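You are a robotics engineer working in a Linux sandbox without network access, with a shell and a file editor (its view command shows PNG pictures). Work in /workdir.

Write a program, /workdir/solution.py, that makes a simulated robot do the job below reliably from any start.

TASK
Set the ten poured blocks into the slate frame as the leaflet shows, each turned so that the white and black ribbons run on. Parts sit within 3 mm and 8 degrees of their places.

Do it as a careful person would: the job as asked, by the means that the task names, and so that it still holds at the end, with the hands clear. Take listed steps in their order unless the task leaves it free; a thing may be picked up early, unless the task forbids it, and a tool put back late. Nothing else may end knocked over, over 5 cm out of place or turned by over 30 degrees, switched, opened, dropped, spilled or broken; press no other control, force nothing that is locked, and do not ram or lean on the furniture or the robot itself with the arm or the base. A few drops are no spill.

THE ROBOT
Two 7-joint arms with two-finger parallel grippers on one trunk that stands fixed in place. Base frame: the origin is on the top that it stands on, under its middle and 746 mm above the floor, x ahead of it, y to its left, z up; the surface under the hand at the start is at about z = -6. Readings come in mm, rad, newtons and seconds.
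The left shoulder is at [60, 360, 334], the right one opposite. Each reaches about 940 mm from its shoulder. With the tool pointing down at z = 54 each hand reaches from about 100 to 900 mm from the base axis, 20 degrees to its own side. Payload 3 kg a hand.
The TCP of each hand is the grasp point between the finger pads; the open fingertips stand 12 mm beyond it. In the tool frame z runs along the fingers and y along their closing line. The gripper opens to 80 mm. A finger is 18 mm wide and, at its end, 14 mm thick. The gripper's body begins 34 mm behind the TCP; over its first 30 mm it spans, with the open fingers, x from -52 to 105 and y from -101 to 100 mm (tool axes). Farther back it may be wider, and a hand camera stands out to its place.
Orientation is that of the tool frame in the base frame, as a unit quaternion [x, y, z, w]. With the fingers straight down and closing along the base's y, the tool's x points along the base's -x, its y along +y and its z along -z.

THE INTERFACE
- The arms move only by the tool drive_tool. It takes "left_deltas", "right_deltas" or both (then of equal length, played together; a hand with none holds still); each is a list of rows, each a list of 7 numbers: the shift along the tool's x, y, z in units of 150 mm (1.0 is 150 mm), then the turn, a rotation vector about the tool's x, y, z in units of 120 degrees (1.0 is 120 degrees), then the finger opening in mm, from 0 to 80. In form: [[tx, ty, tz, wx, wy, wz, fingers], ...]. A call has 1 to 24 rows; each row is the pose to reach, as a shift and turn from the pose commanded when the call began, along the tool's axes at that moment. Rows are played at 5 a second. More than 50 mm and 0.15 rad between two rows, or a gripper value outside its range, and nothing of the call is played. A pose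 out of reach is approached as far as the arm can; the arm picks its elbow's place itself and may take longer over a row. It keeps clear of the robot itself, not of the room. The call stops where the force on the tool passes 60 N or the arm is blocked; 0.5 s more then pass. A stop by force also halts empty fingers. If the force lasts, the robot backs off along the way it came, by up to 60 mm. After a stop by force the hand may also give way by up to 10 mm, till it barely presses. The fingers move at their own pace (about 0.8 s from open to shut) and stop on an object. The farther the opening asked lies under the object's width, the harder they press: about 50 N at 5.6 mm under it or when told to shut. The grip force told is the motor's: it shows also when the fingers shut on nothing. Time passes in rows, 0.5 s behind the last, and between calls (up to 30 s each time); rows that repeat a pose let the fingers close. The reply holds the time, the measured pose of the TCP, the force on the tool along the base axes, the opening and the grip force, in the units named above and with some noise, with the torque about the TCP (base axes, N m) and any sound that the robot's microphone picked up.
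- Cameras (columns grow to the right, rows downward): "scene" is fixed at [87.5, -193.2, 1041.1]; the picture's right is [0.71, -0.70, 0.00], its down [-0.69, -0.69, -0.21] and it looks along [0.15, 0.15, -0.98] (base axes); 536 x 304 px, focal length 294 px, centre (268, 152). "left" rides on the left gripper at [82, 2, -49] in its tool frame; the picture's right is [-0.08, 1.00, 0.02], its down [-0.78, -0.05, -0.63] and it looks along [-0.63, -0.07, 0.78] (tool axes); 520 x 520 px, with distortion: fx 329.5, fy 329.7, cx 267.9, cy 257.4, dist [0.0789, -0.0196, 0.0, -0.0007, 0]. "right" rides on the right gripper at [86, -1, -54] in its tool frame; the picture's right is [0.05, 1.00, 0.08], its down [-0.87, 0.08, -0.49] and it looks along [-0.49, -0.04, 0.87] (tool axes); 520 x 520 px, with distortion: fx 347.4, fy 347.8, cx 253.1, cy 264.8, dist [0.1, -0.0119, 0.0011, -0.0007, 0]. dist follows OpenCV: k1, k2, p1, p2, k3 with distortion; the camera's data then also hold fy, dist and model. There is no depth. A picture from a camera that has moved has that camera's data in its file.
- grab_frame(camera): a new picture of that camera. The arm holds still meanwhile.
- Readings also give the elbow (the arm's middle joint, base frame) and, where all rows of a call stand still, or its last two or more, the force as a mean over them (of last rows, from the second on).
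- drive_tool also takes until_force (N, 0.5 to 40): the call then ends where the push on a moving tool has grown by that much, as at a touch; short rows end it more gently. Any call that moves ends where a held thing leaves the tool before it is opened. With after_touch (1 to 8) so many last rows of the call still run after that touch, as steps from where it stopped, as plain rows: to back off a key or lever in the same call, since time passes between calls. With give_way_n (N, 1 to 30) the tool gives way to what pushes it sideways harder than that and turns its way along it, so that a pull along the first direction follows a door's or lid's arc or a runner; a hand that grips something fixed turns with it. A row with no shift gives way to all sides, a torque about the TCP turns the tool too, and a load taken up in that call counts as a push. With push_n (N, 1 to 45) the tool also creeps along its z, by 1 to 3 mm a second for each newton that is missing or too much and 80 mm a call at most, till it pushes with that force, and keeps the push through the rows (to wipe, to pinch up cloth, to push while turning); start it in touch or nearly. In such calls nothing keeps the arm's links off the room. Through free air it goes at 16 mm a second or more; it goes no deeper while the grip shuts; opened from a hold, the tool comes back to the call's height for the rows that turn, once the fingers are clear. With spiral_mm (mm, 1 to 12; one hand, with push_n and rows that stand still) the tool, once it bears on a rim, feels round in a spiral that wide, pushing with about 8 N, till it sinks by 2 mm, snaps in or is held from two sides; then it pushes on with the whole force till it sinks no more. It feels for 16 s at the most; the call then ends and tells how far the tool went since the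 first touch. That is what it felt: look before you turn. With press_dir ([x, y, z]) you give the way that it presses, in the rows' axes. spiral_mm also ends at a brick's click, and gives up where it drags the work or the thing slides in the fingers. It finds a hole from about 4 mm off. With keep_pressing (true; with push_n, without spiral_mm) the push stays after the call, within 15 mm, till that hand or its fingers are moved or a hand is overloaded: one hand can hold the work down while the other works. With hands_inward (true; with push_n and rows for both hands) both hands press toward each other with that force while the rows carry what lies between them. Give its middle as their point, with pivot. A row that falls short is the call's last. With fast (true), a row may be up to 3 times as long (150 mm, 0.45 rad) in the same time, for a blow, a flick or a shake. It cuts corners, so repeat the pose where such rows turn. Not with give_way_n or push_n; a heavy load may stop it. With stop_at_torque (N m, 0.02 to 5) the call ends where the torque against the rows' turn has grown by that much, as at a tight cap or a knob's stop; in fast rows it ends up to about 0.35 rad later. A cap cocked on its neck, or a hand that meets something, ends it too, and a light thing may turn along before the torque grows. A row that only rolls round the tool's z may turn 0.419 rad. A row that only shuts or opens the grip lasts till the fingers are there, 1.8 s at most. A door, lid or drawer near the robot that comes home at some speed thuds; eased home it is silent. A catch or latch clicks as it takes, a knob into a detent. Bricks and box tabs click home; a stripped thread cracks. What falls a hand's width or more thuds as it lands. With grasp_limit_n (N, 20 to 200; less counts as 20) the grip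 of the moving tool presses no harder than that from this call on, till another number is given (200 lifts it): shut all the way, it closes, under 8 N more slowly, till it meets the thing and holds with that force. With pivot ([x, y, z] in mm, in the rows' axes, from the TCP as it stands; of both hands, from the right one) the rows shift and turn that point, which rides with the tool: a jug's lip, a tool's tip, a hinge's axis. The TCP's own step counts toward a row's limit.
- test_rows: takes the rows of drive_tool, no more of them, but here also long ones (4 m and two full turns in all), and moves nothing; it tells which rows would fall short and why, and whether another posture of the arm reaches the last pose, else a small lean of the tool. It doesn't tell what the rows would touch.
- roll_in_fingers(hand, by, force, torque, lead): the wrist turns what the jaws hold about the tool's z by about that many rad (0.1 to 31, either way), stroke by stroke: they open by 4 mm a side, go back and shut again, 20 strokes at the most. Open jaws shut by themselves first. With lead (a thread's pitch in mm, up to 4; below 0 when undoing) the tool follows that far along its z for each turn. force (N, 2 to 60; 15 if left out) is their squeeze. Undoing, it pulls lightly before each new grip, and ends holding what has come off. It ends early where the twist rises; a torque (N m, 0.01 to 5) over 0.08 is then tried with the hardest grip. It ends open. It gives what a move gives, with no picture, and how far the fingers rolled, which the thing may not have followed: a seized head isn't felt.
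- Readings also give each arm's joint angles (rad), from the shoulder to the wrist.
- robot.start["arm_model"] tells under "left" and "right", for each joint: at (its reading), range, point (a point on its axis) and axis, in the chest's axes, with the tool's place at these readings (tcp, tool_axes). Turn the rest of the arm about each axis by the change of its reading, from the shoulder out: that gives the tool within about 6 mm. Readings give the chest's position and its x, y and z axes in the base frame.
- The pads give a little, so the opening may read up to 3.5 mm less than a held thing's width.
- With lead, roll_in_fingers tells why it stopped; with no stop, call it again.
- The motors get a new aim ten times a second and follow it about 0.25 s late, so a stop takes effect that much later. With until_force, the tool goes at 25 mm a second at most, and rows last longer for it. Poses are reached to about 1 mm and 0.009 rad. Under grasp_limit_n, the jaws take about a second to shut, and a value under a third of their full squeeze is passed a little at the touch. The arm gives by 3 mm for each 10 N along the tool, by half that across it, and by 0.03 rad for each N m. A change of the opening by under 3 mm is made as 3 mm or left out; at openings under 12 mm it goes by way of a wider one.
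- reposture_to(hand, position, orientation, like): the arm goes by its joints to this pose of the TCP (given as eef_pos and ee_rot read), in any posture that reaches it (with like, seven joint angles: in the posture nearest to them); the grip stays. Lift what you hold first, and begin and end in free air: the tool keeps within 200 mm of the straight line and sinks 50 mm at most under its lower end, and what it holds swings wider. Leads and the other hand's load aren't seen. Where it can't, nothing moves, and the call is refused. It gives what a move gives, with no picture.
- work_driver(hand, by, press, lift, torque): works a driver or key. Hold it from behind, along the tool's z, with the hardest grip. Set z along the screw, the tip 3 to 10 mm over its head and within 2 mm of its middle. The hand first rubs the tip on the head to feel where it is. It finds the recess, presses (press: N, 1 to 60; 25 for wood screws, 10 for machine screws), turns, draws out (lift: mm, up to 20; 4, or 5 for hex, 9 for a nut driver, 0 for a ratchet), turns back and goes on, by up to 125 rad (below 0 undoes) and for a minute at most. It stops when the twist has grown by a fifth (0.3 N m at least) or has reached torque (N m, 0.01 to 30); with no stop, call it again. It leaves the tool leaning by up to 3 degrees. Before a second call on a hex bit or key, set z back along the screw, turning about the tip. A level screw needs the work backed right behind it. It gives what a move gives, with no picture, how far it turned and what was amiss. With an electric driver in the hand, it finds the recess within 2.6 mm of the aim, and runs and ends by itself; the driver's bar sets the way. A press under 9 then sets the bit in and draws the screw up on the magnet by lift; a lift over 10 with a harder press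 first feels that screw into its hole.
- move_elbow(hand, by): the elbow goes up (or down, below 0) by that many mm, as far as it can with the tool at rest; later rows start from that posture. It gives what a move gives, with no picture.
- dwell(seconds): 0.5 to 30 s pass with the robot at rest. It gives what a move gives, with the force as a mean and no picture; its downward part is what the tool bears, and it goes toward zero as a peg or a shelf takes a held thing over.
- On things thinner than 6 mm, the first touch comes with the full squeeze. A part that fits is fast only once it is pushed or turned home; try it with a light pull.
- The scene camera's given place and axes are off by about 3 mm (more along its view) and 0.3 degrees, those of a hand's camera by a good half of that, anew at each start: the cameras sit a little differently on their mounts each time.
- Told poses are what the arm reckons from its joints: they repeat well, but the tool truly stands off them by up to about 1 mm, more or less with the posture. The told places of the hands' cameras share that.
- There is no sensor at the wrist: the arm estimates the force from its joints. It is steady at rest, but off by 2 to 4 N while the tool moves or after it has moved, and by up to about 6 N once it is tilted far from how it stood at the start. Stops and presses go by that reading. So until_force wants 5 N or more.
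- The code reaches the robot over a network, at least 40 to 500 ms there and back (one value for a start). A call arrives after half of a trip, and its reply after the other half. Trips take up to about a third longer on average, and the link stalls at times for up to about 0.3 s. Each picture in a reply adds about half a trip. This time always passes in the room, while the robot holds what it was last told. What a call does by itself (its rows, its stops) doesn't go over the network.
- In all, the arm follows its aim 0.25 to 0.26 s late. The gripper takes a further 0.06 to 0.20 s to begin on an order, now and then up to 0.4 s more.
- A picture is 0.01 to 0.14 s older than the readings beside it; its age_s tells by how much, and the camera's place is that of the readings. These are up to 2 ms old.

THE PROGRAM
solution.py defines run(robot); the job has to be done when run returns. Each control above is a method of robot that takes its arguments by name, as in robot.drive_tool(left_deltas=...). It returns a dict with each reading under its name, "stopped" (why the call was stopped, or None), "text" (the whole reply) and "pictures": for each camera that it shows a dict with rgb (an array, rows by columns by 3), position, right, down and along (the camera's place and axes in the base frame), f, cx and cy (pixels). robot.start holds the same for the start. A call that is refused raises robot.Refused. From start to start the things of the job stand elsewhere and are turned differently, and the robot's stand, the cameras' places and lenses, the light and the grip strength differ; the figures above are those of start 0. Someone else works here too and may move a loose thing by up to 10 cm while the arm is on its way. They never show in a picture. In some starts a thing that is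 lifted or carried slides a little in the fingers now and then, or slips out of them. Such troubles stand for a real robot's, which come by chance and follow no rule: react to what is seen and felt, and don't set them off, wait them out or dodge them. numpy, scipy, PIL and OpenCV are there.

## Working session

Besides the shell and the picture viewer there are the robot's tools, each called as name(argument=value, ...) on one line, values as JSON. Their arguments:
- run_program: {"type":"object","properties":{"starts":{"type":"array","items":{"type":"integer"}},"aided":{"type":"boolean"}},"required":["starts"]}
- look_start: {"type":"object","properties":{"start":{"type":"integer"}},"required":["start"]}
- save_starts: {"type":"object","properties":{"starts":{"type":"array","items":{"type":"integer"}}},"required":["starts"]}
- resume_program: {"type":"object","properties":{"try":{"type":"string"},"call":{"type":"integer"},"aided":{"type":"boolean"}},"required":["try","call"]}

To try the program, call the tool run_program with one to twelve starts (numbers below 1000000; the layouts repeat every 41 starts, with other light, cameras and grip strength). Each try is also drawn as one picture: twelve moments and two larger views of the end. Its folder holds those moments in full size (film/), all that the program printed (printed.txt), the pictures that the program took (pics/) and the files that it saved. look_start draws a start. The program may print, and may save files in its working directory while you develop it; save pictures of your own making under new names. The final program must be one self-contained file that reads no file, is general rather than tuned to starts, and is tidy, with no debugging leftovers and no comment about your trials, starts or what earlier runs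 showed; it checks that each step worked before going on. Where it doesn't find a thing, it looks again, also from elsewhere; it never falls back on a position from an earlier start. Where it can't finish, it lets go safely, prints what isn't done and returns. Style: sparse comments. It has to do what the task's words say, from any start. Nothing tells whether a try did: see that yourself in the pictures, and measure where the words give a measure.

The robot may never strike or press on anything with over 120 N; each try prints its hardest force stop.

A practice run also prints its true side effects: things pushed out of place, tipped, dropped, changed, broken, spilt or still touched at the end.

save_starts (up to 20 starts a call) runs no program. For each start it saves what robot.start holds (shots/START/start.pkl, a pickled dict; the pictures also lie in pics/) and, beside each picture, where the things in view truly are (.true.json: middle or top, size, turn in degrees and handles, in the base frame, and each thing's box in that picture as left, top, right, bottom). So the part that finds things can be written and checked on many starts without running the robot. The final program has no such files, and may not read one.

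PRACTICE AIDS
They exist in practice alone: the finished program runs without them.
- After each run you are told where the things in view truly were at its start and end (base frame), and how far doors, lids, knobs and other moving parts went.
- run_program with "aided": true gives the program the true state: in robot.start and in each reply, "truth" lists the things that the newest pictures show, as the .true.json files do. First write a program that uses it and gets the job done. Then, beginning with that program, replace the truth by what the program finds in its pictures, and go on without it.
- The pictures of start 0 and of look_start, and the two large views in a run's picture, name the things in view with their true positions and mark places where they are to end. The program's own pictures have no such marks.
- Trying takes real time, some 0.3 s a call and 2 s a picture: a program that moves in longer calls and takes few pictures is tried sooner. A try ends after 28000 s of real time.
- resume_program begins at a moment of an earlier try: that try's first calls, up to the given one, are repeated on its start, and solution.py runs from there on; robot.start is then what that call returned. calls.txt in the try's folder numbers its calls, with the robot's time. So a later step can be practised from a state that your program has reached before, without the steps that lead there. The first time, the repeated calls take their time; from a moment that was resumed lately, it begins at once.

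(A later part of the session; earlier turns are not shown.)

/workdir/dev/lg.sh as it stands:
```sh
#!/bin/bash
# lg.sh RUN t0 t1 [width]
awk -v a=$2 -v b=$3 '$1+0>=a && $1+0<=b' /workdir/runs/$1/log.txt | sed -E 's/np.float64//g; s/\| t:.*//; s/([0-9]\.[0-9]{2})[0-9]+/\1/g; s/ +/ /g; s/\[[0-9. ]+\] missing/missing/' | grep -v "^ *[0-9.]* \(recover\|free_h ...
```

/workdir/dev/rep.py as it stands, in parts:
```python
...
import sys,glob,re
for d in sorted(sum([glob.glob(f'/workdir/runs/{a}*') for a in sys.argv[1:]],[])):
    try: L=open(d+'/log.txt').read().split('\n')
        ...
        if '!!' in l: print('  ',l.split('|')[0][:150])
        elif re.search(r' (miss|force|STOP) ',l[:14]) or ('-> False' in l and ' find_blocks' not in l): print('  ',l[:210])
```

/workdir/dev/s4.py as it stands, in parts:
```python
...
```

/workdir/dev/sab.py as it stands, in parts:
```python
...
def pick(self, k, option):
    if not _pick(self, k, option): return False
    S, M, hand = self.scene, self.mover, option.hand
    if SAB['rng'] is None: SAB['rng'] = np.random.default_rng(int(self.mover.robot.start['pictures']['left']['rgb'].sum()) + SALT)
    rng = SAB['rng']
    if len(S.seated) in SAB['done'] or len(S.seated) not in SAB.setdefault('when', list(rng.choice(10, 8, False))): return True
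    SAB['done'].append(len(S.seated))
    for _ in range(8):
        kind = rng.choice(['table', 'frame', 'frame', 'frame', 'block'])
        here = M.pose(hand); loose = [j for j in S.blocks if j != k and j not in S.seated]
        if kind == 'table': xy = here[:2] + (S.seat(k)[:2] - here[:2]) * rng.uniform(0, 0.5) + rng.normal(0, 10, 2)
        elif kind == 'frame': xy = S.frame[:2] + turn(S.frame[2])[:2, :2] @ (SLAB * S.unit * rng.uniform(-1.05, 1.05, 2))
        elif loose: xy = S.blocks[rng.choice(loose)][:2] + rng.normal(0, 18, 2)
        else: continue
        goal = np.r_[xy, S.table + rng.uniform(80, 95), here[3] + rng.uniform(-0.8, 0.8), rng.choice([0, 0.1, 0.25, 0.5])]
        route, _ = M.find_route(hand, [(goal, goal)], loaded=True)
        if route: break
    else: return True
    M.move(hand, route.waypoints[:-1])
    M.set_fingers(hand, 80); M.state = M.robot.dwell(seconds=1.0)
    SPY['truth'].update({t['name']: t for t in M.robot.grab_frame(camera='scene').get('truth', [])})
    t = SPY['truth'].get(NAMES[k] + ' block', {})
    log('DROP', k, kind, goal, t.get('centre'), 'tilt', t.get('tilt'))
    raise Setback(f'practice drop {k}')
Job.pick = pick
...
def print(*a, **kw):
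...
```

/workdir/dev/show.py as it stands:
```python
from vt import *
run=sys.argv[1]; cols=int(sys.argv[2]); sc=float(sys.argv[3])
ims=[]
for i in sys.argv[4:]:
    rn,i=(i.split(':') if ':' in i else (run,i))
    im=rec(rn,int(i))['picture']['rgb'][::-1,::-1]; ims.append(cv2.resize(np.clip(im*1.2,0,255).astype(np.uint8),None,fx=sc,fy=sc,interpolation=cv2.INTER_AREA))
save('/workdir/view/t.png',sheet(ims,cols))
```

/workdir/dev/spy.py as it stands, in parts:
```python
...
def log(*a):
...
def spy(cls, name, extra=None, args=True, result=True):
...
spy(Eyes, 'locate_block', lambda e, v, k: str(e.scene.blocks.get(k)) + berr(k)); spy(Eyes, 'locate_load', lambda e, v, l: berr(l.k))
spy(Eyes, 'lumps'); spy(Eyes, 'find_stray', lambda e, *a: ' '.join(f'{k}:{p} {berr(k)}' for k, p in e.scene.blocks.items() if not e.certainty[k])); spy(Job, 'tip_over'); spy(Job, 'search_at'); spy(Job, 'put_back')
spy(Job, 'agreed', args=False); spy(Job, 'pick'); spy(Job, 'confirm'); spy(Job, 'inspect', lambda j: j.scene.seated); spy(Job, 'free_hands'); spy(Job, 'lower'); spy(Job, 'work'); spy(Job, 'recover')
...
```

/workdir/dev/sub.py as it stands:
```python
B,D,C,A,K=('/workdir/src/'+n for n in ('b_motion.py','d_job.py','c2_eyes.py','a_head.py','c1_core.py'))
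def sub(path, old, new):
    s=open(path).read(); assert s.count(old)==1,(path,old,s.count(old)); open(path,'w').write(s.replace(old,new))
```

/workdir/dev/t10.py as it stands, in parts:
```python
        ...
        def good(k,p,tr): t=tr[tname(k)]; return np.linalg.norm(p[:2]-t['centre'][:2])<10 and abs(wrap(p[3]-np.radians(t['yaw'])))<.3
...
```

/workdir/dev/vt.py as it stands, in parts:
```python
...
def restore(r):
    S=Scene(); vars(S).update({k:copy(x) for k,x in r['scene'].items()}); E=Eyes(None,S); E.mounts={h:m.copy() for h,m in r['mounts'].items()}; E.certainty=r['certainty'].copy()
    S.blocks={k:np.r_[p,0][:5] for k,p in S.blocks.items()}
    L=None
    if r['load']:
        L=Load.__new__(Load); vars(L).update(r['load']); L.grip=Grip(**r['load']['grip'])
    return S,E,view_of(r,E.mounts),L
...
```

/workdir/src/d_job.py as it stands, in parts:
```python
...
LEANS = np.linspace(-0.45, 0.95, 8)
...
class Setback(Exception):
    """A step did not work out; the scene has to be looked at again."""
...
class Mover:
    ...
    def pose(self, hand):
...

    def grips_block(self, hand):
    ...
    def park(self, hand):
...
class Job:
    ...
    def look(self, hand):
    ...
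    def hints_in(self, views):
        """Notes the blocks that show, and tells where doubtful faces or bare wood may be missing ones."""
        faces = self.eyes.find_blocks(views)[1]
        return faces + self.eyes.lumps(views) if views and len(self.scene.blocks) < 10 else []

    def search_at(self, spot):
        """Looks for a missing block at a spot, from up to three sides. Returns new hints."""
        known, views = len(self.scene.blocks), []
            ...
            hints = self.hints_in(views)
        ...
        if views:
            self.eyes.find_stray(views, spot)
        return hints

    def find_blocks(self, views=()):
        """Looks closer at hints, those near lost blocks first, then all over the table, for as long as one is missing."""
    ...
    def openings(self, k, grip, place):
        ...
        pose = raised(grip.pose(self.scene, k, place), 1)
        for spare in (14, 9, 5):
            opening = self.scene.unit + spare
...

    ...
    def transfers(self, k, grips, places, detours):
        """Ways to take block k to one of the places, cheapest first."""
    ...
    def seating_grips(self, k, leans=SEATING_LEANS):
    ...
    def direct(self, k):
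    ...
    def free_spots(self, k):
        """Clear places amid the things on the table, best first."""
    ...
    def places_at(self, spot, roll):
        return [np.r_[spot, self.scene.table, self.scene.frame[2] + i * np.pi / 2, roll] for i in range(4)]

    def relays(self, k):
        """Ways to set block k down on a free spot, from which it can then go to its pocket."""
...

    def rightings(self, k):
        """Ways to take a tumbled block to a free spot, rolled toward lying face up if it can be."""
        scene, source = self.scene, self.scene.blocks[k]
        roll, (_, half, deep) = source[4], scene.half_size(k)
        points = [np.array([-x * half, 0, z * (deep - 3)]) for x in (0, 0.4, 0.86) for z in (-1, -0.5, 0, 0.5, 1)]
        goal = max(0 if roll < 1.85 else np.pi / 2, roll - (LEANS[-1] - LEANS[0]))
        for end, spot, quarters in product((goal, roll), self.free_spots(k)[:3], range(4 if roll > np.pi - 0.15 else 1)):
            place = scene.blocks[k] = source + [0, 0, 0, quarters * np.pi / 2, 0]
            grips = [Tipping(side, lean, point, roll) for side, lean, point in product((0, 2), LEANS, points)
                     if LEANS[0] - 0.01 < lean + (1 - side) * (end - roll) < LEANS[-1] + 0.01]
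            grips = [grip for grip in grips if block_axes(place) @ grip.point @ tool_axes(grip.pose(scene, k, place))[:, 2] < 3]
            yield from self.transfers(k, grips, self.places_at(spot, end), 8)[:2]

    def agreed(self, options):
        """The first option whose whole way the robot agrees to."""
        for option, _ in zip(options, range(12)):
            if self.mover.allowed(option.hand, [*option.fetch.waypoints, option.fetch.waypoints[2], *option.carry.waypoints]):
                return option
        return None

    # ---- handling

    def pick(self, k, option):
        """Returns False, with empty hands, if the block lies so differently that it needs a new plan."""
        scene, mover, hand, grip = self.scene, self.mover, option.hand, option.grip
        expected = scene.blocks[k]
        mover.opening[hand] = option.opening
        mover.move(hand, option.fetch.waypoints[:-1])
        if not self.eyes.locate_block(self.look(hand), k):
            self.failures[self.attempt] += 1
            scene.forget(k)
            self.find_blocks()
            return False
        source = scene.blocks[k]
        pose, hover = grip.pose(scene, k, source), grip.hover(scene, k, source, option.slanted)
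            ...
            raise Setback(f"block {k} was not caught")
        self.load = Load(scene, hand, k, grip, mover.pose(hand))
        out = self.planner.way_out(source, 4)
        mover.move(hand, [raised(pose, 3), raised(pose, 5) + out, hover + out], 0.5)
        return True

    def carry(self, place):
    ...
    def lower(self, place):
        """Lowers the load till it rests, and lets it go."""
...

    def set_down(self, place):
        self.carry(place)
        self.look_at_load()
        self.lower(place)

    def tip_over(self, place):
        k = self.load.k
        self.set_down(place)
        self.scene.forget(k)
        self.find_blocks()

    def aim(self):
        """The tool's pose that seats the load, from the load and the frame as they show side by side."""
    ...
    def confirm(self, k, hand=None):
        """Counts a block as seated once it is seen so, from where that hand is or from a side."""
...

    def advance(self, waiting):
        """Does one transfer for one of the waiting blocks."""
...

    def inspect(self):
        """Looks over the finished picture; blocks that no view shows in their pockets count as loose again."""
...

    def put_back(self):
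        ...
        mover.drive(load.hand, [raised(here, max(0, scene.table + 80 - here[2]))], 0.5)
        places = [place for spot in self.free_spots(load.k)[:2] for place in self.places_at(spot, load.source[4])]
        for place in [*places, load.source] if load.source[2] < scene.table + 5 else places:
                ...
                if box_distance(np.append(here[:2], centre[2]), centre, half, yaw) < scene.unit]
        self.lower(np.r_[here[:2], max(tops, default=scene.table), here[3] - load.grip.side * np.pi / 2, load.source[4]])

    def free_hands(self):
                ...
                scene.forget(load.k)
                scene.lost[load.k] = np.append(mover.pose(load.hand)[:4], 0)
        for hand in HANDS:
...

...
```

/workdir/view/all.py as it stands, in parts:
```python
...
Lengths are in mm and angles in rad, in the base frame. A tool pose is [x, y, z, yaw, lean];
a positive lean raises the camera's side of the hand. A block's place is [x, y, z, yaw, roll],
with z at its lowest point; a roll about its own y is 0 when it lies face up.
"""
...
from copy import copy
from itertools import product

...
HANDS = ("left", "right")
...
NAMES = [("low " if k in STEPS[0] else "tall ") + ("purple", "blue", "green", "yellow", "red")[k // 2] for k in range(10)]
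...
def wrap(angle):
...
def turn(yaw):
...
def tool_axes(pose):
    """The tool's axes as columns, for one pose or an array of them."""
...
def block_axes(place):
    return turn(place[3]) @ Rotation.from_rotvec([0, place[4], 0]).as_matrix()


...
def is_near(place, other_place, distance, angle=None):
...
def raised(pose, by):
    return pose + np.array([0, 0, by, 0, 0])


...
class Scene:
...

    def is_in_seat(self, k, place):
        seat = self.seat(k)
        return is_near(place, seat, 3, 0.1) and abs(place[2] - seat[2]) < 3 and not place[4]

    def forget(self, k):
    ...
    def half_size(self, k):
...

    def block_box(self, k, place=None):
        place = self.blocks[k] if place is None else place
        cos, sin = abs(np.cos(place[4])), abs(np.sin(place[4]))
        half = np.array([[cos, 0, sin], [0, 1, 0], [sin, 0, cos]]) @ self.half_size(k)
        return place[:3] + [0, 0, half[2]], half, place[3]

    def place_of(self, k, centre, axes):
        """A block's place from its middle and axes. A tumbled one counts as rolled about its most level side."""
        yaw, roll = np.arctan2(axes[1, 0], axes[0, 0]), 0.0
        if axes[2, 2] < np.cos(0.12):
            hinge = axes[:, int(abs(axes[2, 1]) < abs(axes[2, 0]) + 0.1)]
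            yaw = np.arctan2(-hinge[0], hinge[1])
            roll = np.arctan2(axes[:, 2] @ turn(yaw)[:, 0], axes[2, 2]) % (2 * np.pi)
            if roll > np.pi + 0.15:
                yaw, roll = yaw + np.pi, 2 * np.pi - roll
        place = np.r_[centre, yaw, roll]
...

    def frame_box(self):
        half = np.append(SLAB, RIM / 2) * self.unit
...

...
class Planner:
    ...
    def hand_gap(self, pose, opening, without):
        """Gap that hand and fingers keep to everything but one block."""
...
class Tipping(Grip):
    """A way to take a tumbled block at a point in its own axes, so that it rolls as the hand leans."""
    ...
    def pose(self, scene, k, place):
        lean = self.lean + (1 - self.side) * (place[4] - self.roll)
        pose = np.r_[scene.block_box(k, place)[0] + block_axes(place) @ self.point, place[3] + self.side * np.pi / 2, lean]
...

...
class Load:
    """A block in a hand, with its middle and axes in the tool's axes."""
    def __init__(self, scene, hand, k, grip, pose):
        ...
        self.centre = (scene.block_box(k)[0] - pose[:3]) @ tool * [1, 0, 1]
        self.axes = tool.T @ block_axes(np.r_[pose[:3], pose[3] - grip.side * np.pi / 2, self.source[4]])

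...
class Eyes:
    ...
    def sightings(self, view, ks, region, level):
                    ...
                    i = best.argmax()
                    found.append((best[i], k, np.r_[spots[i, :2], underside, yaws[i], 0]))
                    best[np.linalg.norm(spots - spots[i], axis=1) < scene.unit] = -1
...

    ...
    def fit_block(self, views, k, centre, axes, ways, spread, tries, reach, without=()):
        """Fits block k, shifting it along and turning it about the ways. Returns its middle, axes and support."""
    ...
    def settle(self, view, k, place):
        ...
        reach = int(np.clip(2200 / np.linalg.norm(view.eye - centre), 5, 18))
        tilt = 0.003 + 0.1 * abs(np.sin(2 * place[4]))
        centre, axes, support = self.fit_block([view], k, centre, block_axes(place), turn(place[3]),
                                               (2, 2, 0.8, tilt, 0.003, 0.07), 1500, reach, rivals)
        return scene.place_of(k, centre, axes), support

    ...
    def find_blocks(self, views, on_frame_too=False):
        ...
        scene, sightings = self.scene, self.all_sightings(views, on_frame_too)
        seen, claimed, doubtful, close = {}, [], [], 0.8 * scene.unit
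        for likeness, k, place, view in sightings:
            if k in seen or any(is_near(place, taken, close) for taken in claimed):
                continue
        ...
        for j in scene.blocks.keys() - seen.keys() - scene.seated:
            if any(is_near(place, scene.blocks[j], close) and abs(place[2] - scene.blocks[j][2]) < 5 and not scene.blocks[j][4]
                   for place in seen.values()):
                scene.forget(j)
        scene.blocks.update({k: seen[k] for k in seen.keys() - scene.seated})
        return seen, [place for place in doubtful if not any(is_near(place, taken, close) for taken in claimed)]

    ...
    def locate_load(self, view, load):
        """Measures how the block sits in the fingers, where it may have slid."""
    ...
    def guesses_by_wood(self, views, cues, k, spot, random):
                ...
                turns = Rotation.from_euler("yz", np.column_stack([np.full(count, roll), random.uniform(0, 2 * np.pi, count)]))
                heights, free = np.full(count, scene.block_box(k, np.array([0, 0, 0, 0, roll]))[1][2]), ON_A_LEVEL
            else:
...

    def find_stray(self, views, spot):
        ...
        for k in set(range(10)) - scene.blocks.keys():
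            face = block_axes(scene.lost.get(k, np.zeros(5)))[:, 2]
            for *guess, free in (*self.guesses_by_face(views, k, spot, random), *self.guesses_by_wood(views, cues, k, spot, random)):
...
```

```bash
cd /workdir; cat > dev/rep2.py <<'E'
"""summary of drop practice: python dev/rep2.py 023"""
import sys,glob,re
for d in sorted(sum([glob.glob(f'/workdir/runs/{a}*') for a in sys.argv[1:]],[])):
    L=open(d+'/log.txt').read().split('\n'); print('==',d.split('/')[-1]); good=[]
    for l in L:
        l=re.sub(' +',' ',l.replace('np.float64','')).strip()
        if '!!' in l and 'practice' not in l: print('  ',re.sub(r'stopped in row.*?: ','',l.split('|')[0].split(';')[0])[:120])
        elif ' find_stray ' in l:
            m=re.findall(r'(\d):(\[[^\]]*\]) err(\[[^\]]*\]) tilt(\d+)',l)
            if 'True' in l and len(m)==1:
                k,p,e,t=m[0]; p=[float(x) for x in p[1:-1].split()]; e=[float(x) for x in e[1:-1].split()]
                if max(map(abs,e[:3]))<3.6 and abs(p[4]*57.3-int(t))<7: good.append(f'{t}@{p[2]:.0f}'); continue
            print('  ',re.sub(r'S\[[^\]]*\]','',l)[:200])
        elif re.search(r' (force) ',l[:14]) and 'held thing' not in l: print('  ',re.sub('stopped in.*got','',l)[:130])
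        elif '-> False' in l and ' find_blocks' not in l: print('  ',re.sub(r'(\d\.\d\d)\d+',r'\1',l)[:160])
    print('   good:',' '.join(good))
E
python dev/rep2.py 023 | head -80
```

```text
== 023_start11
   88.2 find_stray [[v15 v16 v17] [444. 400. 19.42]] -> True  8:[447.83 398.36 -5.98 -0.69 3.14] err[-173.17 123.36 -0.52 135.49] tilt0
   806.5 locate_block [v108 2] -> False S[0.16 0.16] [318.35 162.83 -6.15 -0.86 0. ]err[ -2.65 -54.17 -0.7 -3.1 ] tilt0
   815.7 pick [2 T(19 right [1, 0, 0, False] 57 False)] -> False
   good: 90@-6 0@-6 180@-8 90@-5 0@-7 0@-6 0@-6 0@-6 0@-6 180@-7 90@-6 0@-6 0@-6 0@-6
== 023_start12
   179.7 !! work the right hand fell short: the held thing left the tool
   305.6 locate_block [v47 3] -> False S[0.21 0.22] [ 527.68 -238.81 -2.63 -2.88 0. ]err[-23.32 51.19 -0.96 1.84] tilt0
   327.5 pick [3 T(54 left [2, 0, 0, False] 63 False)] -> False
   645.8 !! work the right hand fell short: the held thing left the tool
   821.0 locate_block [v114 2] -> False S[0.34 0.32] [457.99 100.83 16.94 4. 0.35]err[ -0.01 -0.17 1.12 -173.69] tilt26
   834.4 pick [2 T(43 right [2, (-0.05), (14.77), True, array([ 0. , 0. , 14.78]), (0.35)] 63 False)] -> False
   846.0 locate_block [v118 2] -> False S[0.34 0.35] [457.89 100.77 17.1 4. 0.34]err[ -0.11 -0.23 1.16 -173.83] tilt26
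   856.6 pick [2 T(58 left [2, (0.34), (17.78), True, array([-9.89, 0. , 14.78]), (0.34)] 63 False)] -> False
   870.0 locate_block [v122 2] -> False S[0.36 0.39] [457.84 100.74 17.21 4. 0.35]err[ -0.16 -0.26 1.35 -173.74] tilt26
   883.6 pick [2 T(73 right [2, (-0.05), (14.77), True, array([ 0. , 0. , 14.78]), (0.34)] 63 False)] -> False
   895.4 locate_block [v126 2] -> False S[0.35 0.36] [457.94 100.76 17.08 4. 0.34]err[ -0.06 -0.24 1.15 -173.81] tilt26
   906.0 pick [2 T(88 left [2, (0.34), (17.78), True, array([-9.89, 0. , 14.78]), (0.34)] 63 False)] -> False
   919.9 locate_block [v130 2] -> False S[0.35 0.35] [457.9 100.83 16.93 4. 0.34]err[ -0.1 -0.17 0.99 -173.89] tilt26
   934.2 pick [2 T(103 right [2, (-0.05), (14.77), True, array([ 0. , 0. , 14.78]), (0.34)] 63 False)] -> False
   946.0 locate_block [v134 2] -> False S[0.33 0.36] [458.1 100.8 17.01 4. 0.34]err[ 0.1 -0.2 1.09 -173.84] tilt26
   956.6 pick [2 T(118 left [2, (0.34), (17.78), True, array([-9.89, 0. , 14.78]), (0.34)] 63 False)] -> False
   970.3 locate_block [v138 2] -> False S[0.34 0.36] [458.03 100.73 16.89 4.01 0.35]err[ 0.03 -0.27 1.06 -173.5 ] tilt26
   984.0 pick [2 T(133 right [2, (-0.05), (14.77), True, array([ 0. , 0. , 14.78]), (0.34)] 63 False)] -> False
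   996.3 locate_block [v142 2] -> False S[0.32 0.35] [457.88 100.73 16.97 4. 0.35]err[ -0.12 -0.27 1.07 -173.79] tilt26
   1007.1 pick [2 T(148 left [2, (0.34), (17.78), True, array([-9.89, 0. , 14.78]), (0.34)] 63 False)] -> False
   1022.0 locate_block [v146 2] -> False S[0.38 0.38] [457.93 100.73 17.28 4. 0.35]err[ -0.07 -0.27 1.4 -173.87] tilt26
   1035.8 pick [2 T(163 right [2, (-0.05), (14.77), True, array([ 0. , 0. , 14.78]), (0.34)] 63 False)] -> False
   1048.3 locate_block [v150 2] -> False S[0.34 0.35] [457.9 100.72 17.29 4. 0.34]err[ -0.1 -0.28 1.36 -173.99] tilt26
   1059.1 pick [2 T(178 left [2, (0.34), (17.78), True, array([-9.89, 0. , 14.78]), (0.34)] 63 False)] -> False
   1073.3 locate_block [v154 2] -> False S[0.33 0.28] [458.18 100.7 16.92 4. 0.35]err[ 0.18 -0.3 1.09 -173.65] tilt26
   1087.5 pick [2 T(193 right [2, (-0.05), (14.77), True, array([ 0. , 0. , 14.78]), (0.34)] 63 False)] -> False
   1099.7 locate_block [v158 2] -> False S[0.34 0.34] [458. 100.81 17.21 4. 0.35]err[ 0. -0.19 1.31 -173.86] tilt26
   1110.4 pick [2 T(208 left [2, (0.34), (17.78), True, array([-9.89, 0. , 14.78]), (0.34)] 63 False)] -> False
   1124.8 locate_block [v162 2] -> False S[0.41 0.43] [457.94 100.75 16.95 4. 0.35]err[ -0.06 -0.25 1.09 -173.7 ] tilt26
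   1139.5 pick [2 T(223 right [2, (-0.05), (14.77), True, array([ 0. , 0. , 14.78]), (0.34)] 63 False)] -> False
   1152.4 locate_block [v166 2] -> False S[0.33 0.36] [457.96 100.6 16.96 4. 0.35]err[ -0.04 -0.4 1.09 -173.67] tilt26
   1163.1 pick [2 T(238 left [2, (0.34), (17.78), True, array([-9.89, 0. , 14.78]), (0.34)] 63 False)] -> False
   1176.6 locate_block [v170 2] -> False S[0.40 0.38] [457.99 100.74 17.22 4. 0.35]err[ -0.01 -0.26 1.34 -173.7 ] tilt26
   1190.3 pick [2 T(253 right [2, (-0.05), (14.77), True, array([ 0. , 0. , 14.78]), (0.34)] 63 False)] -> False
   1202.6 locate_block [v174 2] -> False S[0.36 0.38] [458.08 100.8 17.06 4. 0.35]err[ 0.08 -0.2 1.19 -173.73] tilt26
   1213.3 pick [2 T(268 left [2, (0.34), (17.78), True, array([-9.89, 0. , 14.78]), (0.34)] 63 False)] -> False
   1227.7 locate_block [v178 2] -> False S[0.35 0.38] [457.91 100.69 17.06 4. 0.34]err[ -0.09 -0.31 1.11 -173.75] tilt26
   1241.9 pick [2 T(283 right [2, (-0.05), (14.77), True, array([ 0. , 0. , 14.78]), (0.34)] 63 False)] -> False
   1253.6 locate_block [v182 2] -> False S[0.35 0.36] [457.91 100.85 17.29 4. 0.35]err[ -0.09 -0.15 1.38 -173.7 ] tilt26
   1264.4 pick [2 T(298 left [2, (0.34), (17.78), True, array([-9.89, 0. , 14.78]), (0.34)] 63 False)] -> False
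   1278.1 locate_block [v186 2] -> False S[0.38 0.35] [457.99 100.82 16.67 4. 0.35]err[ -0.01 -0.18 0.83 -173.72] tilt26
   1292.7 pick [2 T(313 right [2, (-0.05), (14.77), True, array([ 0. , 0. , 14.78]), (0.34)] 63 False)] -> False
   1304.9 locate_block [v190 2] -> False S[0.34 0.35] [457.92 100.72 17.36 4. 0.35]err[ -0.08 -0.28 1.47 -173.75] tilt26
   1315.5 pick [2 T(328 left [2, (0.34), (17.78), True, array([-9.89, 0. , 14.78]), (0.34)] 63 False)] -> False
   1332.5 locate_block [v194 2] -> False S[0.33 0.38] [457.97 100.77 17.06 4. 0.35]err[ -0.03 -0.23 1.17 -173.82] tilt26
   1346.0 pick [2 T(343 right [2, (-0.05), (14.77), True, array([ 0. , 0. , 14.78]), (0.34)] 63 False)] -> False
   1357.4 locate_block [v198 2] -> False S[0.34 0.35] [457.98 100.7 17.14 4. 0.35]err[ -0.02 -0.3 1.24 -173.72] tilt26
   1368.1 pick [2 T(358 left [2, (0.34), (17.78), True, array([-9.89, 0. , 14.78]), (0.34)] 63 False)] -> False
   1381.5 locate_block [v202 2] -> False S[0.32 0.31] [457.8 100.82 17.27 4. 0.35]err[ -0.2 -0.18 1.38 -173.77] tilt26
   1395.1 pick [2 T(373 right [2, (-0.05), (14.77), True, array([ 0. , 0. , 14.78]), (0.34)] 63 False)] -> False
   1407.6 locate_block [v206 2] -> False S[0.34 0.37] [458.1 100.7 17.4 4. 0.35]err[ 0.1 -0.3 1.54 -173.66] tilt26
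   1418.4 pick [2 T(388 left [2, (0.34), (17.78), True, array([-9.89, 0. , 14.78]), (0.34)] 63 False)] -> False
   1432.5 locate_block [v210 2] -> False S[0.37 0.36] [457.91 100.68 17.3 4. 0.34]err[ -0.09 -0.32 1.37 -173.87] tilt26
   1446.0 pick [2 T(403 right [2, (-0.05), (14.77), True, array([ 0. , 0. , 14.78]), (0.34)] 63 False)] -> False
   1458.4 locate_block [v214 2] -> False S[0.31 0.34] [458. 100.92 17.43 4. 0.35]err[ -0. -0.08 1.53 -173.75] tilt26
   1469.1 pick [2 T(418 left [2, (0.34), (17.78), True, array([-9.89, 0. , 14.78]), (0.34)] 63 False)] -> False
   1483.4 locate_block [v218 2] -> False S[0.34 0.38] [457.88 100.8 17.19 4. 0.35]err[ -0.12 -0.2 1.3 -173.77] tilt26
   1497.1 pick [2 T(433 right [2, (-0.05), (14.77), True, array([ 0. , 0. , 14.78]), (0.34)] 63 False)] -> False
   1509.8 locate_block [v222 2] -> False S[0.33 0.35] [457.86 100.74 17.39 4. 0.35]err[ -0.14 -0.26 1.48 -173.74] tilt26
   1520.5 pick [2 T(448 left [2, (0.34), (17.78), True, array([-9.89, 0. , 14.78]), (0.34)] 63 False)] -> False
   1534.5 locate_block [v226 2] -> False S[0.36 0.35] [458.02 100.82 17.28 4. 0.34]err[ 0.02 -0.18 1.36 -173.78] tilt26
   1548.8 pick [2 T(463 right [2, (-0.05), (14.77), True, array([ 0. , 0. , 14.78]), (0.34)] 63 False)] -> False
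   1560.6 locate_block [v230 2] -> False S[0.35 0.36] [458.05 100.71 17. 4. 0.35]err[ 0.05 -0.29 1.13 -173.63] tilt26
   1571.3 pick [2 T(478 left [2, (0.34), (17.78), True, array([-9.89, 0. , 14.78]), (0.34)] 63 False)] -> False
   1571.3 !! work the work does not get on 
   1586.9 locate_block [v236 2] -> False S[0.36 0.36] [457.88 100.72 17.11 4. 0.35]err[ -0.12 -0.28 1.24 -173.76] tilt26
   1601.2 pick [2 T(493 right [2, (-0.05), (14.77), True, array([ 0. , 0. , 14.78]), (0.34)] 63 False)] -> False
   1613.7 locate_block [v240 2] -> False S[0.33 0.37] [457.97 100.76 17.28 4. 0.35]err[ -0.03 -0.24 1.37 -173.74] tilt26
   1624.5 pick [2 T(508 left [2, (0.34), (17.78), True, array([-9.89, 0. , 14.78]), (0.34)] 63 False)] -> False
   1638.7 locate_block [v244 2] -> False S[0.39 0.36] [458.07 100.73 17.36 4. 0.35]err[ 0.07 -0.27 1.48 -173.78] tilt26
   1652.3 pick [2 T(523 right [2, (-0.05), (14.77), True, array([ 0. , 0. , 14.78]), (0.34)] 63 False)] -> False
   1665.2 locate_block [v248 2] -> False S[0.35 0.36] [457.84 100.71 17. 4. 0.34]err[ -0.16 -0.29 1.05 -173.91] tilt26
   1675.8 pick [2 T(538 left [2, (0.34), (17.78), True, array([-9.89, 0. , 14.78]), (0.34)] 63 False)] -> False
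   1689.2 locate_block [v252 2] -> False S[0.34 0.38] [457.87 100.8 17.19 4. 0.35]err[ -0.13 -0.2 1.3 -173.76] tilt26Exception ignored on flushing sys.stdout:
BrokenPipeError: [Errno 32] Broken pipe
```

```bash
cd /workdir; python dev/rep2.py 023_start12 | grep -v "locate_block .* 2\] -> False\|pick \[2" | tail -12;  python dev/rep2.py 023_start13 | cut -c1-150 | awk 'NR<12'; python dev/rep2.py 023_start14 | head -30; grep "DROP\|LOST" runs/023_start13/log.txt | head -12 | tail -5; grep "find_stray" runs/023_start13/log.txt | sed -n 4,5p | cut -c1-250
```

```text
   305.6 locate_block [v47 3] -> False S[0.21 0.22] [ 527.68 -238.81 -2.63 -2.88 0. ]err[-23.32 51.19 -0.96 1.84] tilt0
   327.5 pick [3 T(54 left [2, 0, 0, False] 63 False)] -> False
   645.8 !! work the right hand fell short: the held thing left the tool
   1571.3 !! work the work does not get on 
   2327.9 !! work the work does not get on 
   2554.2 locate_load [v391 L(2 [-4.31 0. 19.49] [ -0. -19.96 0. ])] -> False S[0.18 0.19 0.20 0.21] err[ 41.59 -160.26 -50.65 133.52] tilt21
   2554.2 !! tip_over block 2 is not in the fingers as it should be 
   2558.3 locate_load [v392 L(2 [-4.31 0. 19.49] [ -0. -19.96 0. ])] -> False S[0.15 0.16 0.22 0.26] err[ 40.59 -159.26 -56.65 133.52] tilt28
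   2635.4 force right move pick None [465.7 136.7 85.5 1.03 0.1 ] [-5.1, -0.8, 16.6] [ 0.33 0.79 0.65 1.73 -0.6 0.93 0.21]
   2635.4 !! work the right hand fell short: out of reach 
   2637.5 force right put_back g None [466.1 136.3 85.6 1.03 0.1 ] [-4.0, -0.5, 17.5] [ 0.32 0.79 0.65 1.74 -0.6 0.93 0.21]
   good: 0@18 0@10 0@-2 0@-2 0@18 0@-2 152@-1 90@-1 0@-2 0@-2 26@17 26@17 26@17 26@17 26@17 26@17 26@17 26@17 26@17 26@17 26@17 26@17 26@17 26@17 26@17 26@17 26@17 26@17 26@17 26@17 26@17 26@17 26@17 26@17 26@17 26@17 26@17 26@17 26@17 26@17 26@17 26@17 26@17 26@17 26@17 26@17 26@17 26@17 26@17 26@17 26@17 26@17 26@17 26@17 26@17 26@17 26@17 26@17 26@17 26@17 26@17 26@17 26@17 26@17 26@17 26@17 26@17 26@17 26@17 26@17 26@17 26@17 26@17 26@17 26@17 26@17 26@17 26@17 26@17
== 023_start13
   54.5 force left pick g  [ 427.8 -196.3 29. -2.05 0. ] [1.9, 0.7, 0.8] [ 0.72 0.83 0.29 1.7 -0.35 0.67 -0.85]
   56.6 !! pick block 8 was not caught 
   398.5 find_stray [[v56 v57 v58] [423.48 23.47 0.3 4.36 0. ]] -> True  4:[ 374.53 -104.9 8.66 1.58 0.19] err[ -0.47 0.1 -0.71 -89.67] tilt11 0:[416.
   424.8 !! work none of the blocks [4] can be found and reached 
   442.3 !! work none of the blocks [4] can be found and reached 
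   460.0 !! work none of the blocks [4] can be found and reached 
   479.5 !! work none of the blocks [4] can be found and reached 
   496.6 !! work none of the blocks [4] can be found and reached 
   515.1 !! work none of the blocks [4] can be found and reached 
   532.9 !! work none of the blocks [4] can be found and reached 
== 023_start14
   231.2 !! work there is no way to carry block 4 
   263.7 !! pick the right hand fell short: the held thing left the tool
   553.0 pick [9 T(40 right [1, 0, 0, False] 58 False)] -> False
   560.0 pick [9 T(37 right [1, 0, 0, False] 58 False)] -> False
   1075.3 find_stray [[v135 v136 v137] [564. 152. 16.23]] -> True  1:[563.24 150.88 -6.23 -1.34 3.18] err[326.24 164.88 0.15 53.38] tilt0
   good: 0@11 0@9 0@-6 0@-9 180@-9 90@-4 0@-5 180@-9 90@-9 0@-9 90@-5 0@-9 180@-9 90@-9 0@-9 90@-9 0@-9
 385.8 LOST 0 [416.0, 20.0, 26.0] tilt 0
 424.8 LOST 4 [375.0, -105.0, 22.0] tilt 11
 442.3 LOST 4 [375.0, -105.0, 22.0] tilt 11
 460.0 LOST 4 [375.0, -105.0, 22.0] tilt 11
 479.5 LOST 4 [375.0, -105.0, 22.0] tilt 11
 264.1 find_stray [[v38 v39 v40] [229.38 294.03   0.41   5.06   0.  ]] -> True S[0.50 0.51 0.51 0.51 0.47 0.51 0.51 0.51] 7:[229.41 293.71  -2.01  -1.16   0.  ] err[ 0.41 -0.29 -1.38  0.69] tilt0
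 332.6 find_stray [[v47 v48 v49] [ 376.42 -105.93    0.59    3.14    0.  ]] -> True S[0.46 0.46 0.65 0.66 0.65 0.65 0.64 0.65] 4:[ 374.53 -104.9     8.66    1.58    0.19] err[ -0.47   0.1   -0.71 -89.67] tilt11
```

```bash
cd /workdir/dev; ./lg.sh 023_start13 50 75 170| grep -v "lumps\|find_blocks"; ./lg.sh 023_start14 205 240 170 | grep -v "lumps\|find_blocks";  ./lg.sh 023_start14 545 570 170 | grep -v "lumps\|find_blocks"; ./lg.sh 023_start12 2600 2660 190 | grep -v "lumps\|find_blocks"; python show.py 023_start13 3 0.8 13 47 48 023_start12:114 023_start12:391 023_start12:399
```

```text
 51.2 locate_block [v13 8] -> True S[0.63 0.66 0.65 0.66] [ 427.66 -195.43 -0.62 -0.48 0. ]err[12.66 -1.43 0.01 0.37] tilt0
 54.5 force left pick g stopped in row 5 (left hand): the force on the tool changed by as much as was asked; the commanded pose now lies on the row's line, as far along a
 56.6 !! pick block 8 was not caught 
 59.3 track_frame [[v14 v15]] -> True S[0.84 0.84] [389.16 1.96 271.67 0.35 44.11] err[-0.84 -0.04 -0.35]
 59.3 agreed -> T(24 left [0, 0, 0, False] 58 False) 
 64.2 locate_block [v16 8] -> True S[0.61 0.62 0.73 0.73] [ 379.47 -195.53 -0.53 -0.5 0. ]err[-0.53 -0.53 0.09 -0.73] tilt0
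 70.6 pick [8 T(24 left [0, 0, 0, False] 58 False)] -> True 
 206.3 press_home [right [371.14 212.39 23.34 -1.98 -0. ]] -> 0.66 [ 0.66 -0.49 0.66 -0.01 -0. ][-0.2, -0.6, 0.4]
 208.9 locate_block [v29 7] -> True S[0.66 0.66 0.54 0.55 0.52 0.54 0.72 0.72] [371.78 211.43 1.68 -0.42 0. ]err[ 0.78 -1.57 -2.8 -0.25] tilt0
 208.9 track_frame [[v29]] -> True S[0.87 0.87] [332.44 250.11 336.22 -8.28 43.54] err[ 1.44 -0.89 0.19]
 208.9 confirm [7 right] -> None 
 218.6 agreed -> T(33 left [2, 0, 0, False] 58 False) 
 224.4 locate_block [v30 4] -> True S[0.82 0.83] [512.26 533.38 -8.65 1.07 0. ]err[-0.74 -2.62 -2.14 -0.46] tilt0
 231.2 pick [4 T(33 left [2, 0, 0, False] 58 False)] -> True 
 231.2 !! work there is no way to carry block 4 
 238.3 locate_load [v31 L(4 [-1.69 -0.04 13.62] [ 0.24 -0.4 -0.15])] -> True S[0.61 0.62 0.63 0.63] err[-3.39 0.93 -2.51 -0.51] tilt0
 549.1 agreed -> T(40 right [1, 0, 0, False] 58 False) 
 553.0 locate_block [v71 9] -> True S[0.79 0.80] [435.82 36.62 -8.61 -1.99 0. ]err[-0.18 0.62 -2.95 -0.3 ] tilt0
 553.0 pick [9 T(40 right [1, 0, 0, False] 58 False)] -> False 
 556.4 agreed -> T(37 right [1, 0, 0, False] 58 False) 
 560.0 locate_block [v72 9] -> True S[0.68 0.68 0.72 0.78] [470.3 21.43 -8.18 -2. 0. ]err[ 2.3 -0.57 -2.53 -0.65] tilt0
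 560.0 pick [9 T(37 right [1, 0, 0, False] 58 False)] -> False 
 563.4 agreed -> T(37 right [1, 0, 0, False] 58 False) 
 566.7 locate_block [v73 9] -> True S[0.66 0.66 0.65 0.74] [470.61 21.16 -8.37 -2. 0. ]err[ 2.61 -0.84 -2.71 -0.65] tilt0
2600.7 locate_block [v397 2] -> True S[0.63 0.65 0.78 0.79 0.75 0.75 0.67 0.67] [457.4 84.15 10.61 -1.5 0. ]err[0.4 0.15 0.38 0.22] tilt0
2600.7 track_frame [[v397]] -> True S[0.90 0.90] [425.94 22.49 274.14 -2.58 49.45] err[-0.06 -0.51 0.12]
2600.7 confirm [2 right] -> None 
2616.7 agreed -> T(57 right [3, 0.3, 0, False] 63 False) 
2622.9 locate_block [v398 1] -> True S[0.67 0.65] [177.81 58.01 -3.17 1.85 0. ]err[ 0.81 0.01 -1.4 -0.11] tilt0
2630.2 pick [1 T(57 right [3, 0.3, 0, False] 63 False)] -> True 
2635.4 force right move pick None [465.7 136.7 85.5 1.03 0.1 ] [-5.1, -0.8, 16.6] [ 0.33 0.79 0.65 1.73 -0.6 0.93 0.21]
2635.4 !! work the right hand fell short: out of reach 
2637.5 force right put_back g None [466.1 136.3 85.6 1.03 0.1 ] [-4.0, -0.5, 17.5] [ 0.32 0.79 0.65 1.74 -0.6 0.93 0.21]
2644.6 locate_load [v399 L(1 [-3.05 -0.2 19.14] [ 0.01 0.17 -0.47])] -> True S[0.66 0.69 0.71 0.72] err[-0.22 -0.58 -0.38 -0.14] tilt2
2653.2 lower [[240. 80. -2.58 4.78 0. ]] -> None 
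2656.5 track_frame [[v400 v401]] -> True S[0.83 0.83] [425.37 21.85 274.21 -2.45 49.45] err[-0.63 -0.15 0.19]
2656.5 agreed -> T(34 right [1, 0, 0, False] 63 False) 
```

View /workdir/view/t.png

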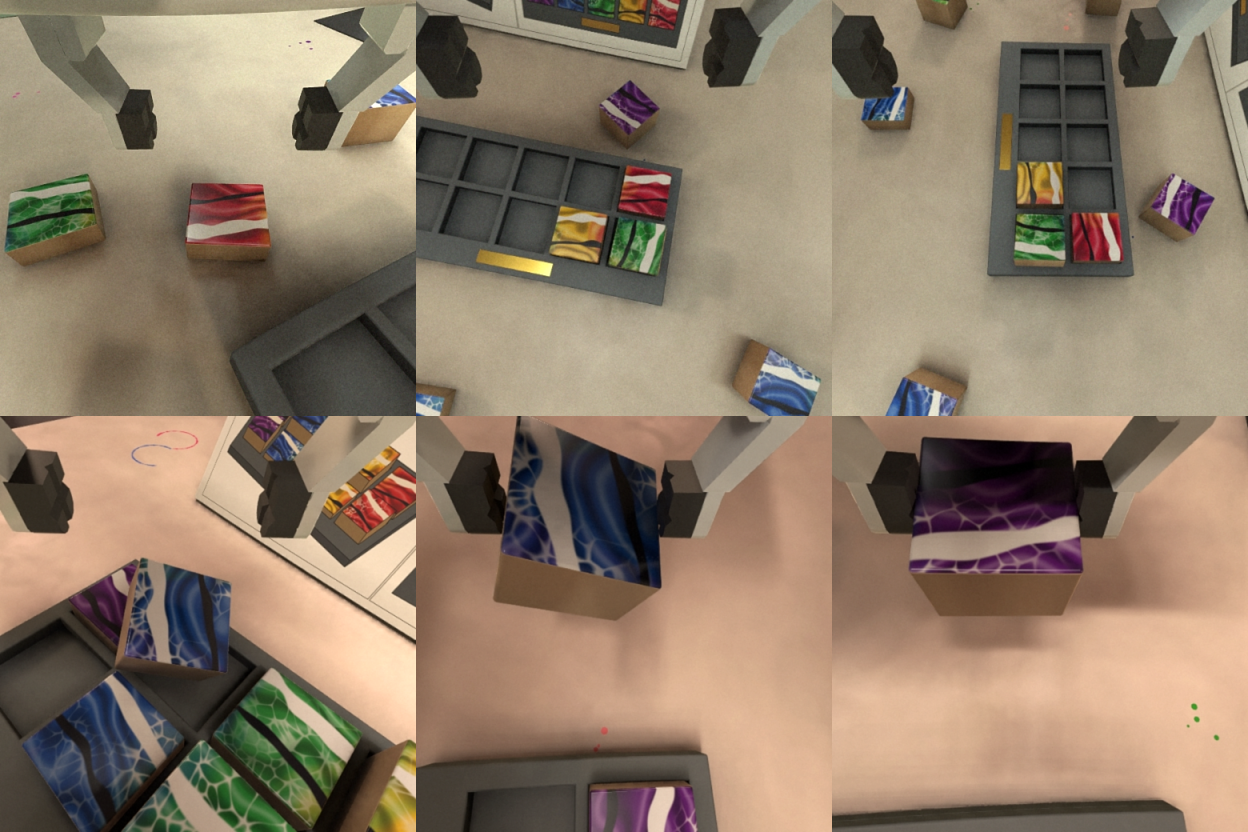

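```bash
cd /workdir/dev; python - <<'E'
from sub import *
sub(A,'''A block's place is [x, y, z, yaw, roll],
with z at its lowest point; a roll about its own y is 0 when it lies face up.''','''A block's place is
[x, y, z, yaw, cant, roll], with z at its lowest point; cant and roll are 0 when it lies face up.''')
sub(A,'''    return turn(place[3]) @ Rotation.from_rotvec([0, place[4], 0]).as_matrix()
''','''    return Rotation.from_euler("ZXY", place[3:]).as_matrix() if is_tumbled(place) else turn(place[3])


def is_tumbled(place):
    return bool(place[4] or place[5])


def readings(axes):
    """The yaws, cants and rolls that describe a tumbled block as rolled about a fairly level side; most level first."""
    found = []
    for quarters in range(4):
        x, y, z = (axes @ turn(quarters * np.pi / 2)).T
        roll = wrap(np.arctan2(-x[2], z[2]) - np.pi / 2) + np.pi / 2
        if -0.12 < roll < np.pi + 0.12:
            found.append([np.arctan2(-y[0], y[1]), np.arcsin(np.clip(y[2], -1, 1)), roll])
    found.sort(key=lambda angles: abs(angles[1]))
    return found[:1] + [angles for angles in found[1:] if abs(angles[1]) < 0.4]
''')
sub(A,'''    return pose + np.array([0, 0, by, 0, 0])''','''    return np.r_[pose[:2], pose[2] + by, pose[3:]]''')
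sub(A,'yaw, 0]\n\n    def is_in_seat','yaw, 0, 0]\n\n    def is_in_seat')
sub(A,'< 3 and not place[4]','< 3 and not is_tumbled(place)')
s=open(A).read()
a=s.index('    def block_box'); b=s.index('    def frame_box')
s=s[:a]+'''    def block_box(self, k, place=None):
        place, half = self.blocks[k] if place is None else place, self.half_size(k)
        if is_tumbled(place):
            half = np.abs(turn(-place[3]) @ block_axes(place)) @ half
        return place[:3] + [0, 0, half[2]], half, place[3]

    def place_of(self, k, centre, axes):
        angles = readings(axes)[0] if axes[2, 2] < np.cos(0.12) else [np.arctan2(axes[1, 0], axes[0, 0]), 0, 0]
        place = np.r_[centre, angles]
        return raised(place, -self.block_box(k, place)[1][2])

    def lies_plainly(self, k):
        return self.blocks[k][2] < self.table + 5 and not is_tumbled(self.blocks[k])

'''+s[b:]
open(A,'w').write(s)
sub(B,'(place[4] - self.roll)','(place[5] - self.roll)')
sub(C,'block_axes(np.r_[pose[:3], pose[3] - grip.side * np.pi / 2, self.source[4]])','block_axes(np.r_[pose[:3], pose[3] - grip.side * np.pi / 2, 0, self.source[5]])')
sub(C,'yaws[i], 0]))','yaws[i], 0, 0]))')
sub(C,'''        tilt = 0.003 + 0.1 * abs(np.sin(2 * place[4]))
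        centre, axes, support = self.fit_block([view], k, centre, block_axes(place), turn(place[3]),
                                               (2, 2, 0.8, tilt, 0.003, 0.07), 1500, reach, rivals)''','''        centre, axes, support = self.fit_block([view], k, centre, block_axes(place), np.eye(3),
                                               (2, 2, 0.8, 0.003, 0.003, 0.07), 1500, reach, rivals)''')
sub(C,'''            if any(is_near(place, scene.blocks[j], close) and abs(place[2] - scene.blocks[j][2]) < 5 and not scene.blocks[j][4]
                   for place in seen.values()):
''','''            if scene.lies_plainly(j) and any(is_near(place, scene.blocks[j], close) for place in seen.values()):
''')
sub(C,'np.array([0, 0, 0, 0, roll])','np.append(np.zeros(5), roll)')
sub(C,'scene.lost.get(k, np.zeros(5))','scene.lost.get(k, np.zeros(6))')
sub(C,'''        scene.blocks.update({k: seen[k] for k in seen.keys() - scene.seated})
''','''        scene.blocks.update({k: seen[k] for k in seen.keys() - scene.seated})
''')
sub(C,'''        seen, claimed, doubtful, close = {}, [], [], 0.8 * scene.unit
''','''        seen, doubtful, close = {}, [], 0.8 * scene.unit
        fallen = {k for k, place in scene.blocks.items() if not scene.lies_plainly(k) and not scene.is_in_seat(k, place)}
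        claimed = []
''')
sub(C,'''            if k in seen or any(is_near(place, taken, close) for taken in claimed):''','''            if k in seen or k in fallen or any(is_near(place, taken, close) for taken in claimed):''')
sub(D,'self.scene.frame[2] + i * np.pi / 2, roll]','self.scene.frame[2] + i * np.pi / 2, 0, roll]')
sub(D,'for spare in (14, 9, 5):','for spare in (24, 14, 9) if abs(place[4]) > 0.15 else (14, 9, 5):')
s=open(D).read()
a=s.index('    def rightings'); b=s.index('    def agreed')
s=s[:a]+'''    def rightings(self, k):
        """Ways to take a tumbled block to a free spot, rolled toward lying face up if it can be."""
        scene, source = self.scene, self.scene.blocks[k]
        _, half, deep = scene.half_size(k)
        points = [np.array([-x * half, 0, z * (deep - 3)]) for x in (0, 0.4, 0.86) for z in (-1, -0.5, 0, 0.5, 1)]
        for rolling, spot, angles in product((True, False), self.free_spots(k)[:3], readings(block_axes(source))):
            place = scene.blocks[k] = np.r_[source[:3], angles]
            roll = place[5]
            end = max(0 if roll < 1.85 else np.pi / 2, roll - (LEANS[-1] - LEANS[0])) if rolling else roll
            grips = [Tipping(side, lean, point, roll) for side, lean, point in product((0, 2), LEANS, points)
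                     if LEANS[0] - 0.01 < lean + (1 - side) * (end - roll) < LEANS[-1] + 0.01]
            grips = [grip for grip in grips if block_axes(place) @ grip.point @ tool_axes(grip.pose(scene, k, place))[:, 2] < 3]
            yield from self.transfers(k, grips, self.places_at(spot, end), 8)[:2]

    def ways_aside(self, k):
        return self.rightings(k) if is_tumbled(self.scene.blocks[k]) else self.relays(k)

    def in_the_way(self, k):
        """The neighbours without which block k could be taken."""
        blocks = self.scene.blocks
        for j in [j for j in blocks if j != k and is_near(blocks[j], blocks[k], 1.6 * self.scene.unit)]:
            place = blocks.pop(j)
            frees = next(self.ways_aside(k), None)
            blocks[j] = place
            if frees:
                yield j

'''+s[b:]
s=s.replace('''        if scene.is_in_seat(k, source) or not is_near(source, expected, 10, 0.15) \\
                or self.planner.hand_gap(raised(pose, 1), option.opening, k) < 0.7:
''','''        if not is_near(source, expected, 10, 0.15) or self.planner.hand_gap(raised(pose, 1), option.opening, k) < 0.7:
''')
s=s.replace('''        self.load = Load(scene, hand, k, grip, mover.pose(hand))
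''','''        self.load = Load(scene, hand, k, grip, mover.pose(hand))
        scene.seated.discard(k)
''')
a=s.index('    def set_down'); b=s.index('    def aim')
s=s[:a]+'''    def set_down(self, place):
        """Puts the load on the table. Unless it is sure to lie as planned, it then counts as lost."""
        load = self.load
        self.carry(place)
        located = self.eyes.locate_load(self.look(load.hand), load)
        if not self.mover.grips_block(load.hand):
            raise Setback(f"the {NAMES[load.k]} block has left the fingers")
        self.lower(place)
        if not located or is_tumbled(load.source):
            self.scene.forget(load.k)

'''+s[b:]
a=s.index('    def advance'); b=s.index('    def inspect')
s=s[:a]+'''    def transfer(self, k, options, put):
        """Tries the first option that the robot agrees to; returns whether there was one."""
        option = self.agreed(options)
        if option:
            self.attempt = k, option.hand, option.grip.side
            if self.pick(k, option):
                put(option.place)
            self.attempt = None
        return option is not None

    def advance(self, waiting):
        """Does one transfer for one of the waiting blocks."""
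        scene = self.scene
        self.find_blocks()
        for hand in HANDS:
            self.mover.park(hand)
        known = sorted((k for k in waiting if k in scene.blocks), key=scene.lies_plainly)
        for k in known:
            if scene.is_in_seat(k, scene.blocks[k]):
                return self.confirm(k)
            if not self.seating_grips(k) and scene.lies_plainly(k):
                continue
            if not is_tumbled(scene.blocks[k]) and self.transfer(k, self.direct(k), self.insert):
                return
            if any(self.transfer(j, self.ways_aside(j), self.set_down) for j in chain([k], self.in_the_way(k))):
                return
        for k in known:
            scene.forget(k)
        raise Setback("no block that is due can be found and reached")

'''+s[b:]
s=s.replace('''            scene.forget(k)
            self.find_blocks()
            return False
''','''            scene.forget(k)
            return False
''')
s=s.replace('''            scene.forget(k)
        self.find_blocks()
        for hand in HANDS:''','''            scene.forget(k)
        for hand in HANDS:''')
s=s.replace('''                self.carry(place)
                self.eyes.locate_load(self.look(load.hand), load)
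                return self.lower(place)
''','''                return self.set_down(place)
''')
s=s.replace('self.places_at(spot, load.source[4])','self.places_at(spot, load.source[5])').replace('load.grip.side * np.pi / 2, load.source[4]])','load.grip.side * np.pi / 2, 0, load.source[5]])\n        scene.forget(load.k)')
s=s.replace('np.append(mover.pose(load.hand)[:4], 0)','np.r_[mover.pose(load.hand)[:4], 0, 0]')
open(D,'w').write(s)
sub(A,'from itertools import product','from itertools import chain, product')
s=open('spy.py').read().replace("spy(Job, 'tip_over'); ","spy(Job, 'set_down'); "); open('spy.py','w').write(s)
s=open('vt.py').read().replace("np.r_[p,0][:5] for","(p if len(p)==6 else np.r_[p[:4],0,np.r_[p,0][4]]) for").replace("    L=None\n","    S.lost={k:np.r_[p,0][:6] for k,p in S.lost.items()}\n    L=None\n"); open('vt.py','w').write(s)
s=open('rep2.py').read().replace("abs(p[4]*57.3-int(t))<7","abs(__import__('math').acos(__import__('math').cos(p[4])*__import__('math').cos(p[5]))*57.3-int(t))<7"); open('rep2.py','w').write(s)
s=open('sab.py').read().replace("S.table + rng.uniform(80, 95)","here[2] + rng.uniform(8, 20)"); open('sab.py','w').write(s)
E
grep -n "\[4\]" ../src/*.py | grep -v "frame\[4\]\|leaflet\[4\]" | cut -c1-170
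```

```text
../src/a_head.py:68:    return bool(place[4] or place[5])
../src/b_motion.py:203:                    end = np.r_[goal[:3], start[3] + spin, goal[4]]
../src/b_motion.py:255:        pose[:2] += slanted * rise * np.tan(pose[4]) * turn(pose[3])[:2, 0]
../src/c2_eyes.py:142:        planned = self.grip.pose(scene, self.k, place)[4]
../src/c2_eyes.py:143:        pose[4] = np.clip(pose[4], planned - 0.15, planned + 0.15)
../src/d_job.py:285:        for spare in (24, 14, 9) if abs(place[4]) > 0.15 else (14, 9, 5):
../src/d_job.py:484:        goal = raised(seated, max(-1.5, scene.table + beside * scene.unit + TIP_GAP + tip_depth(seated[4]) - seated[2]))
```

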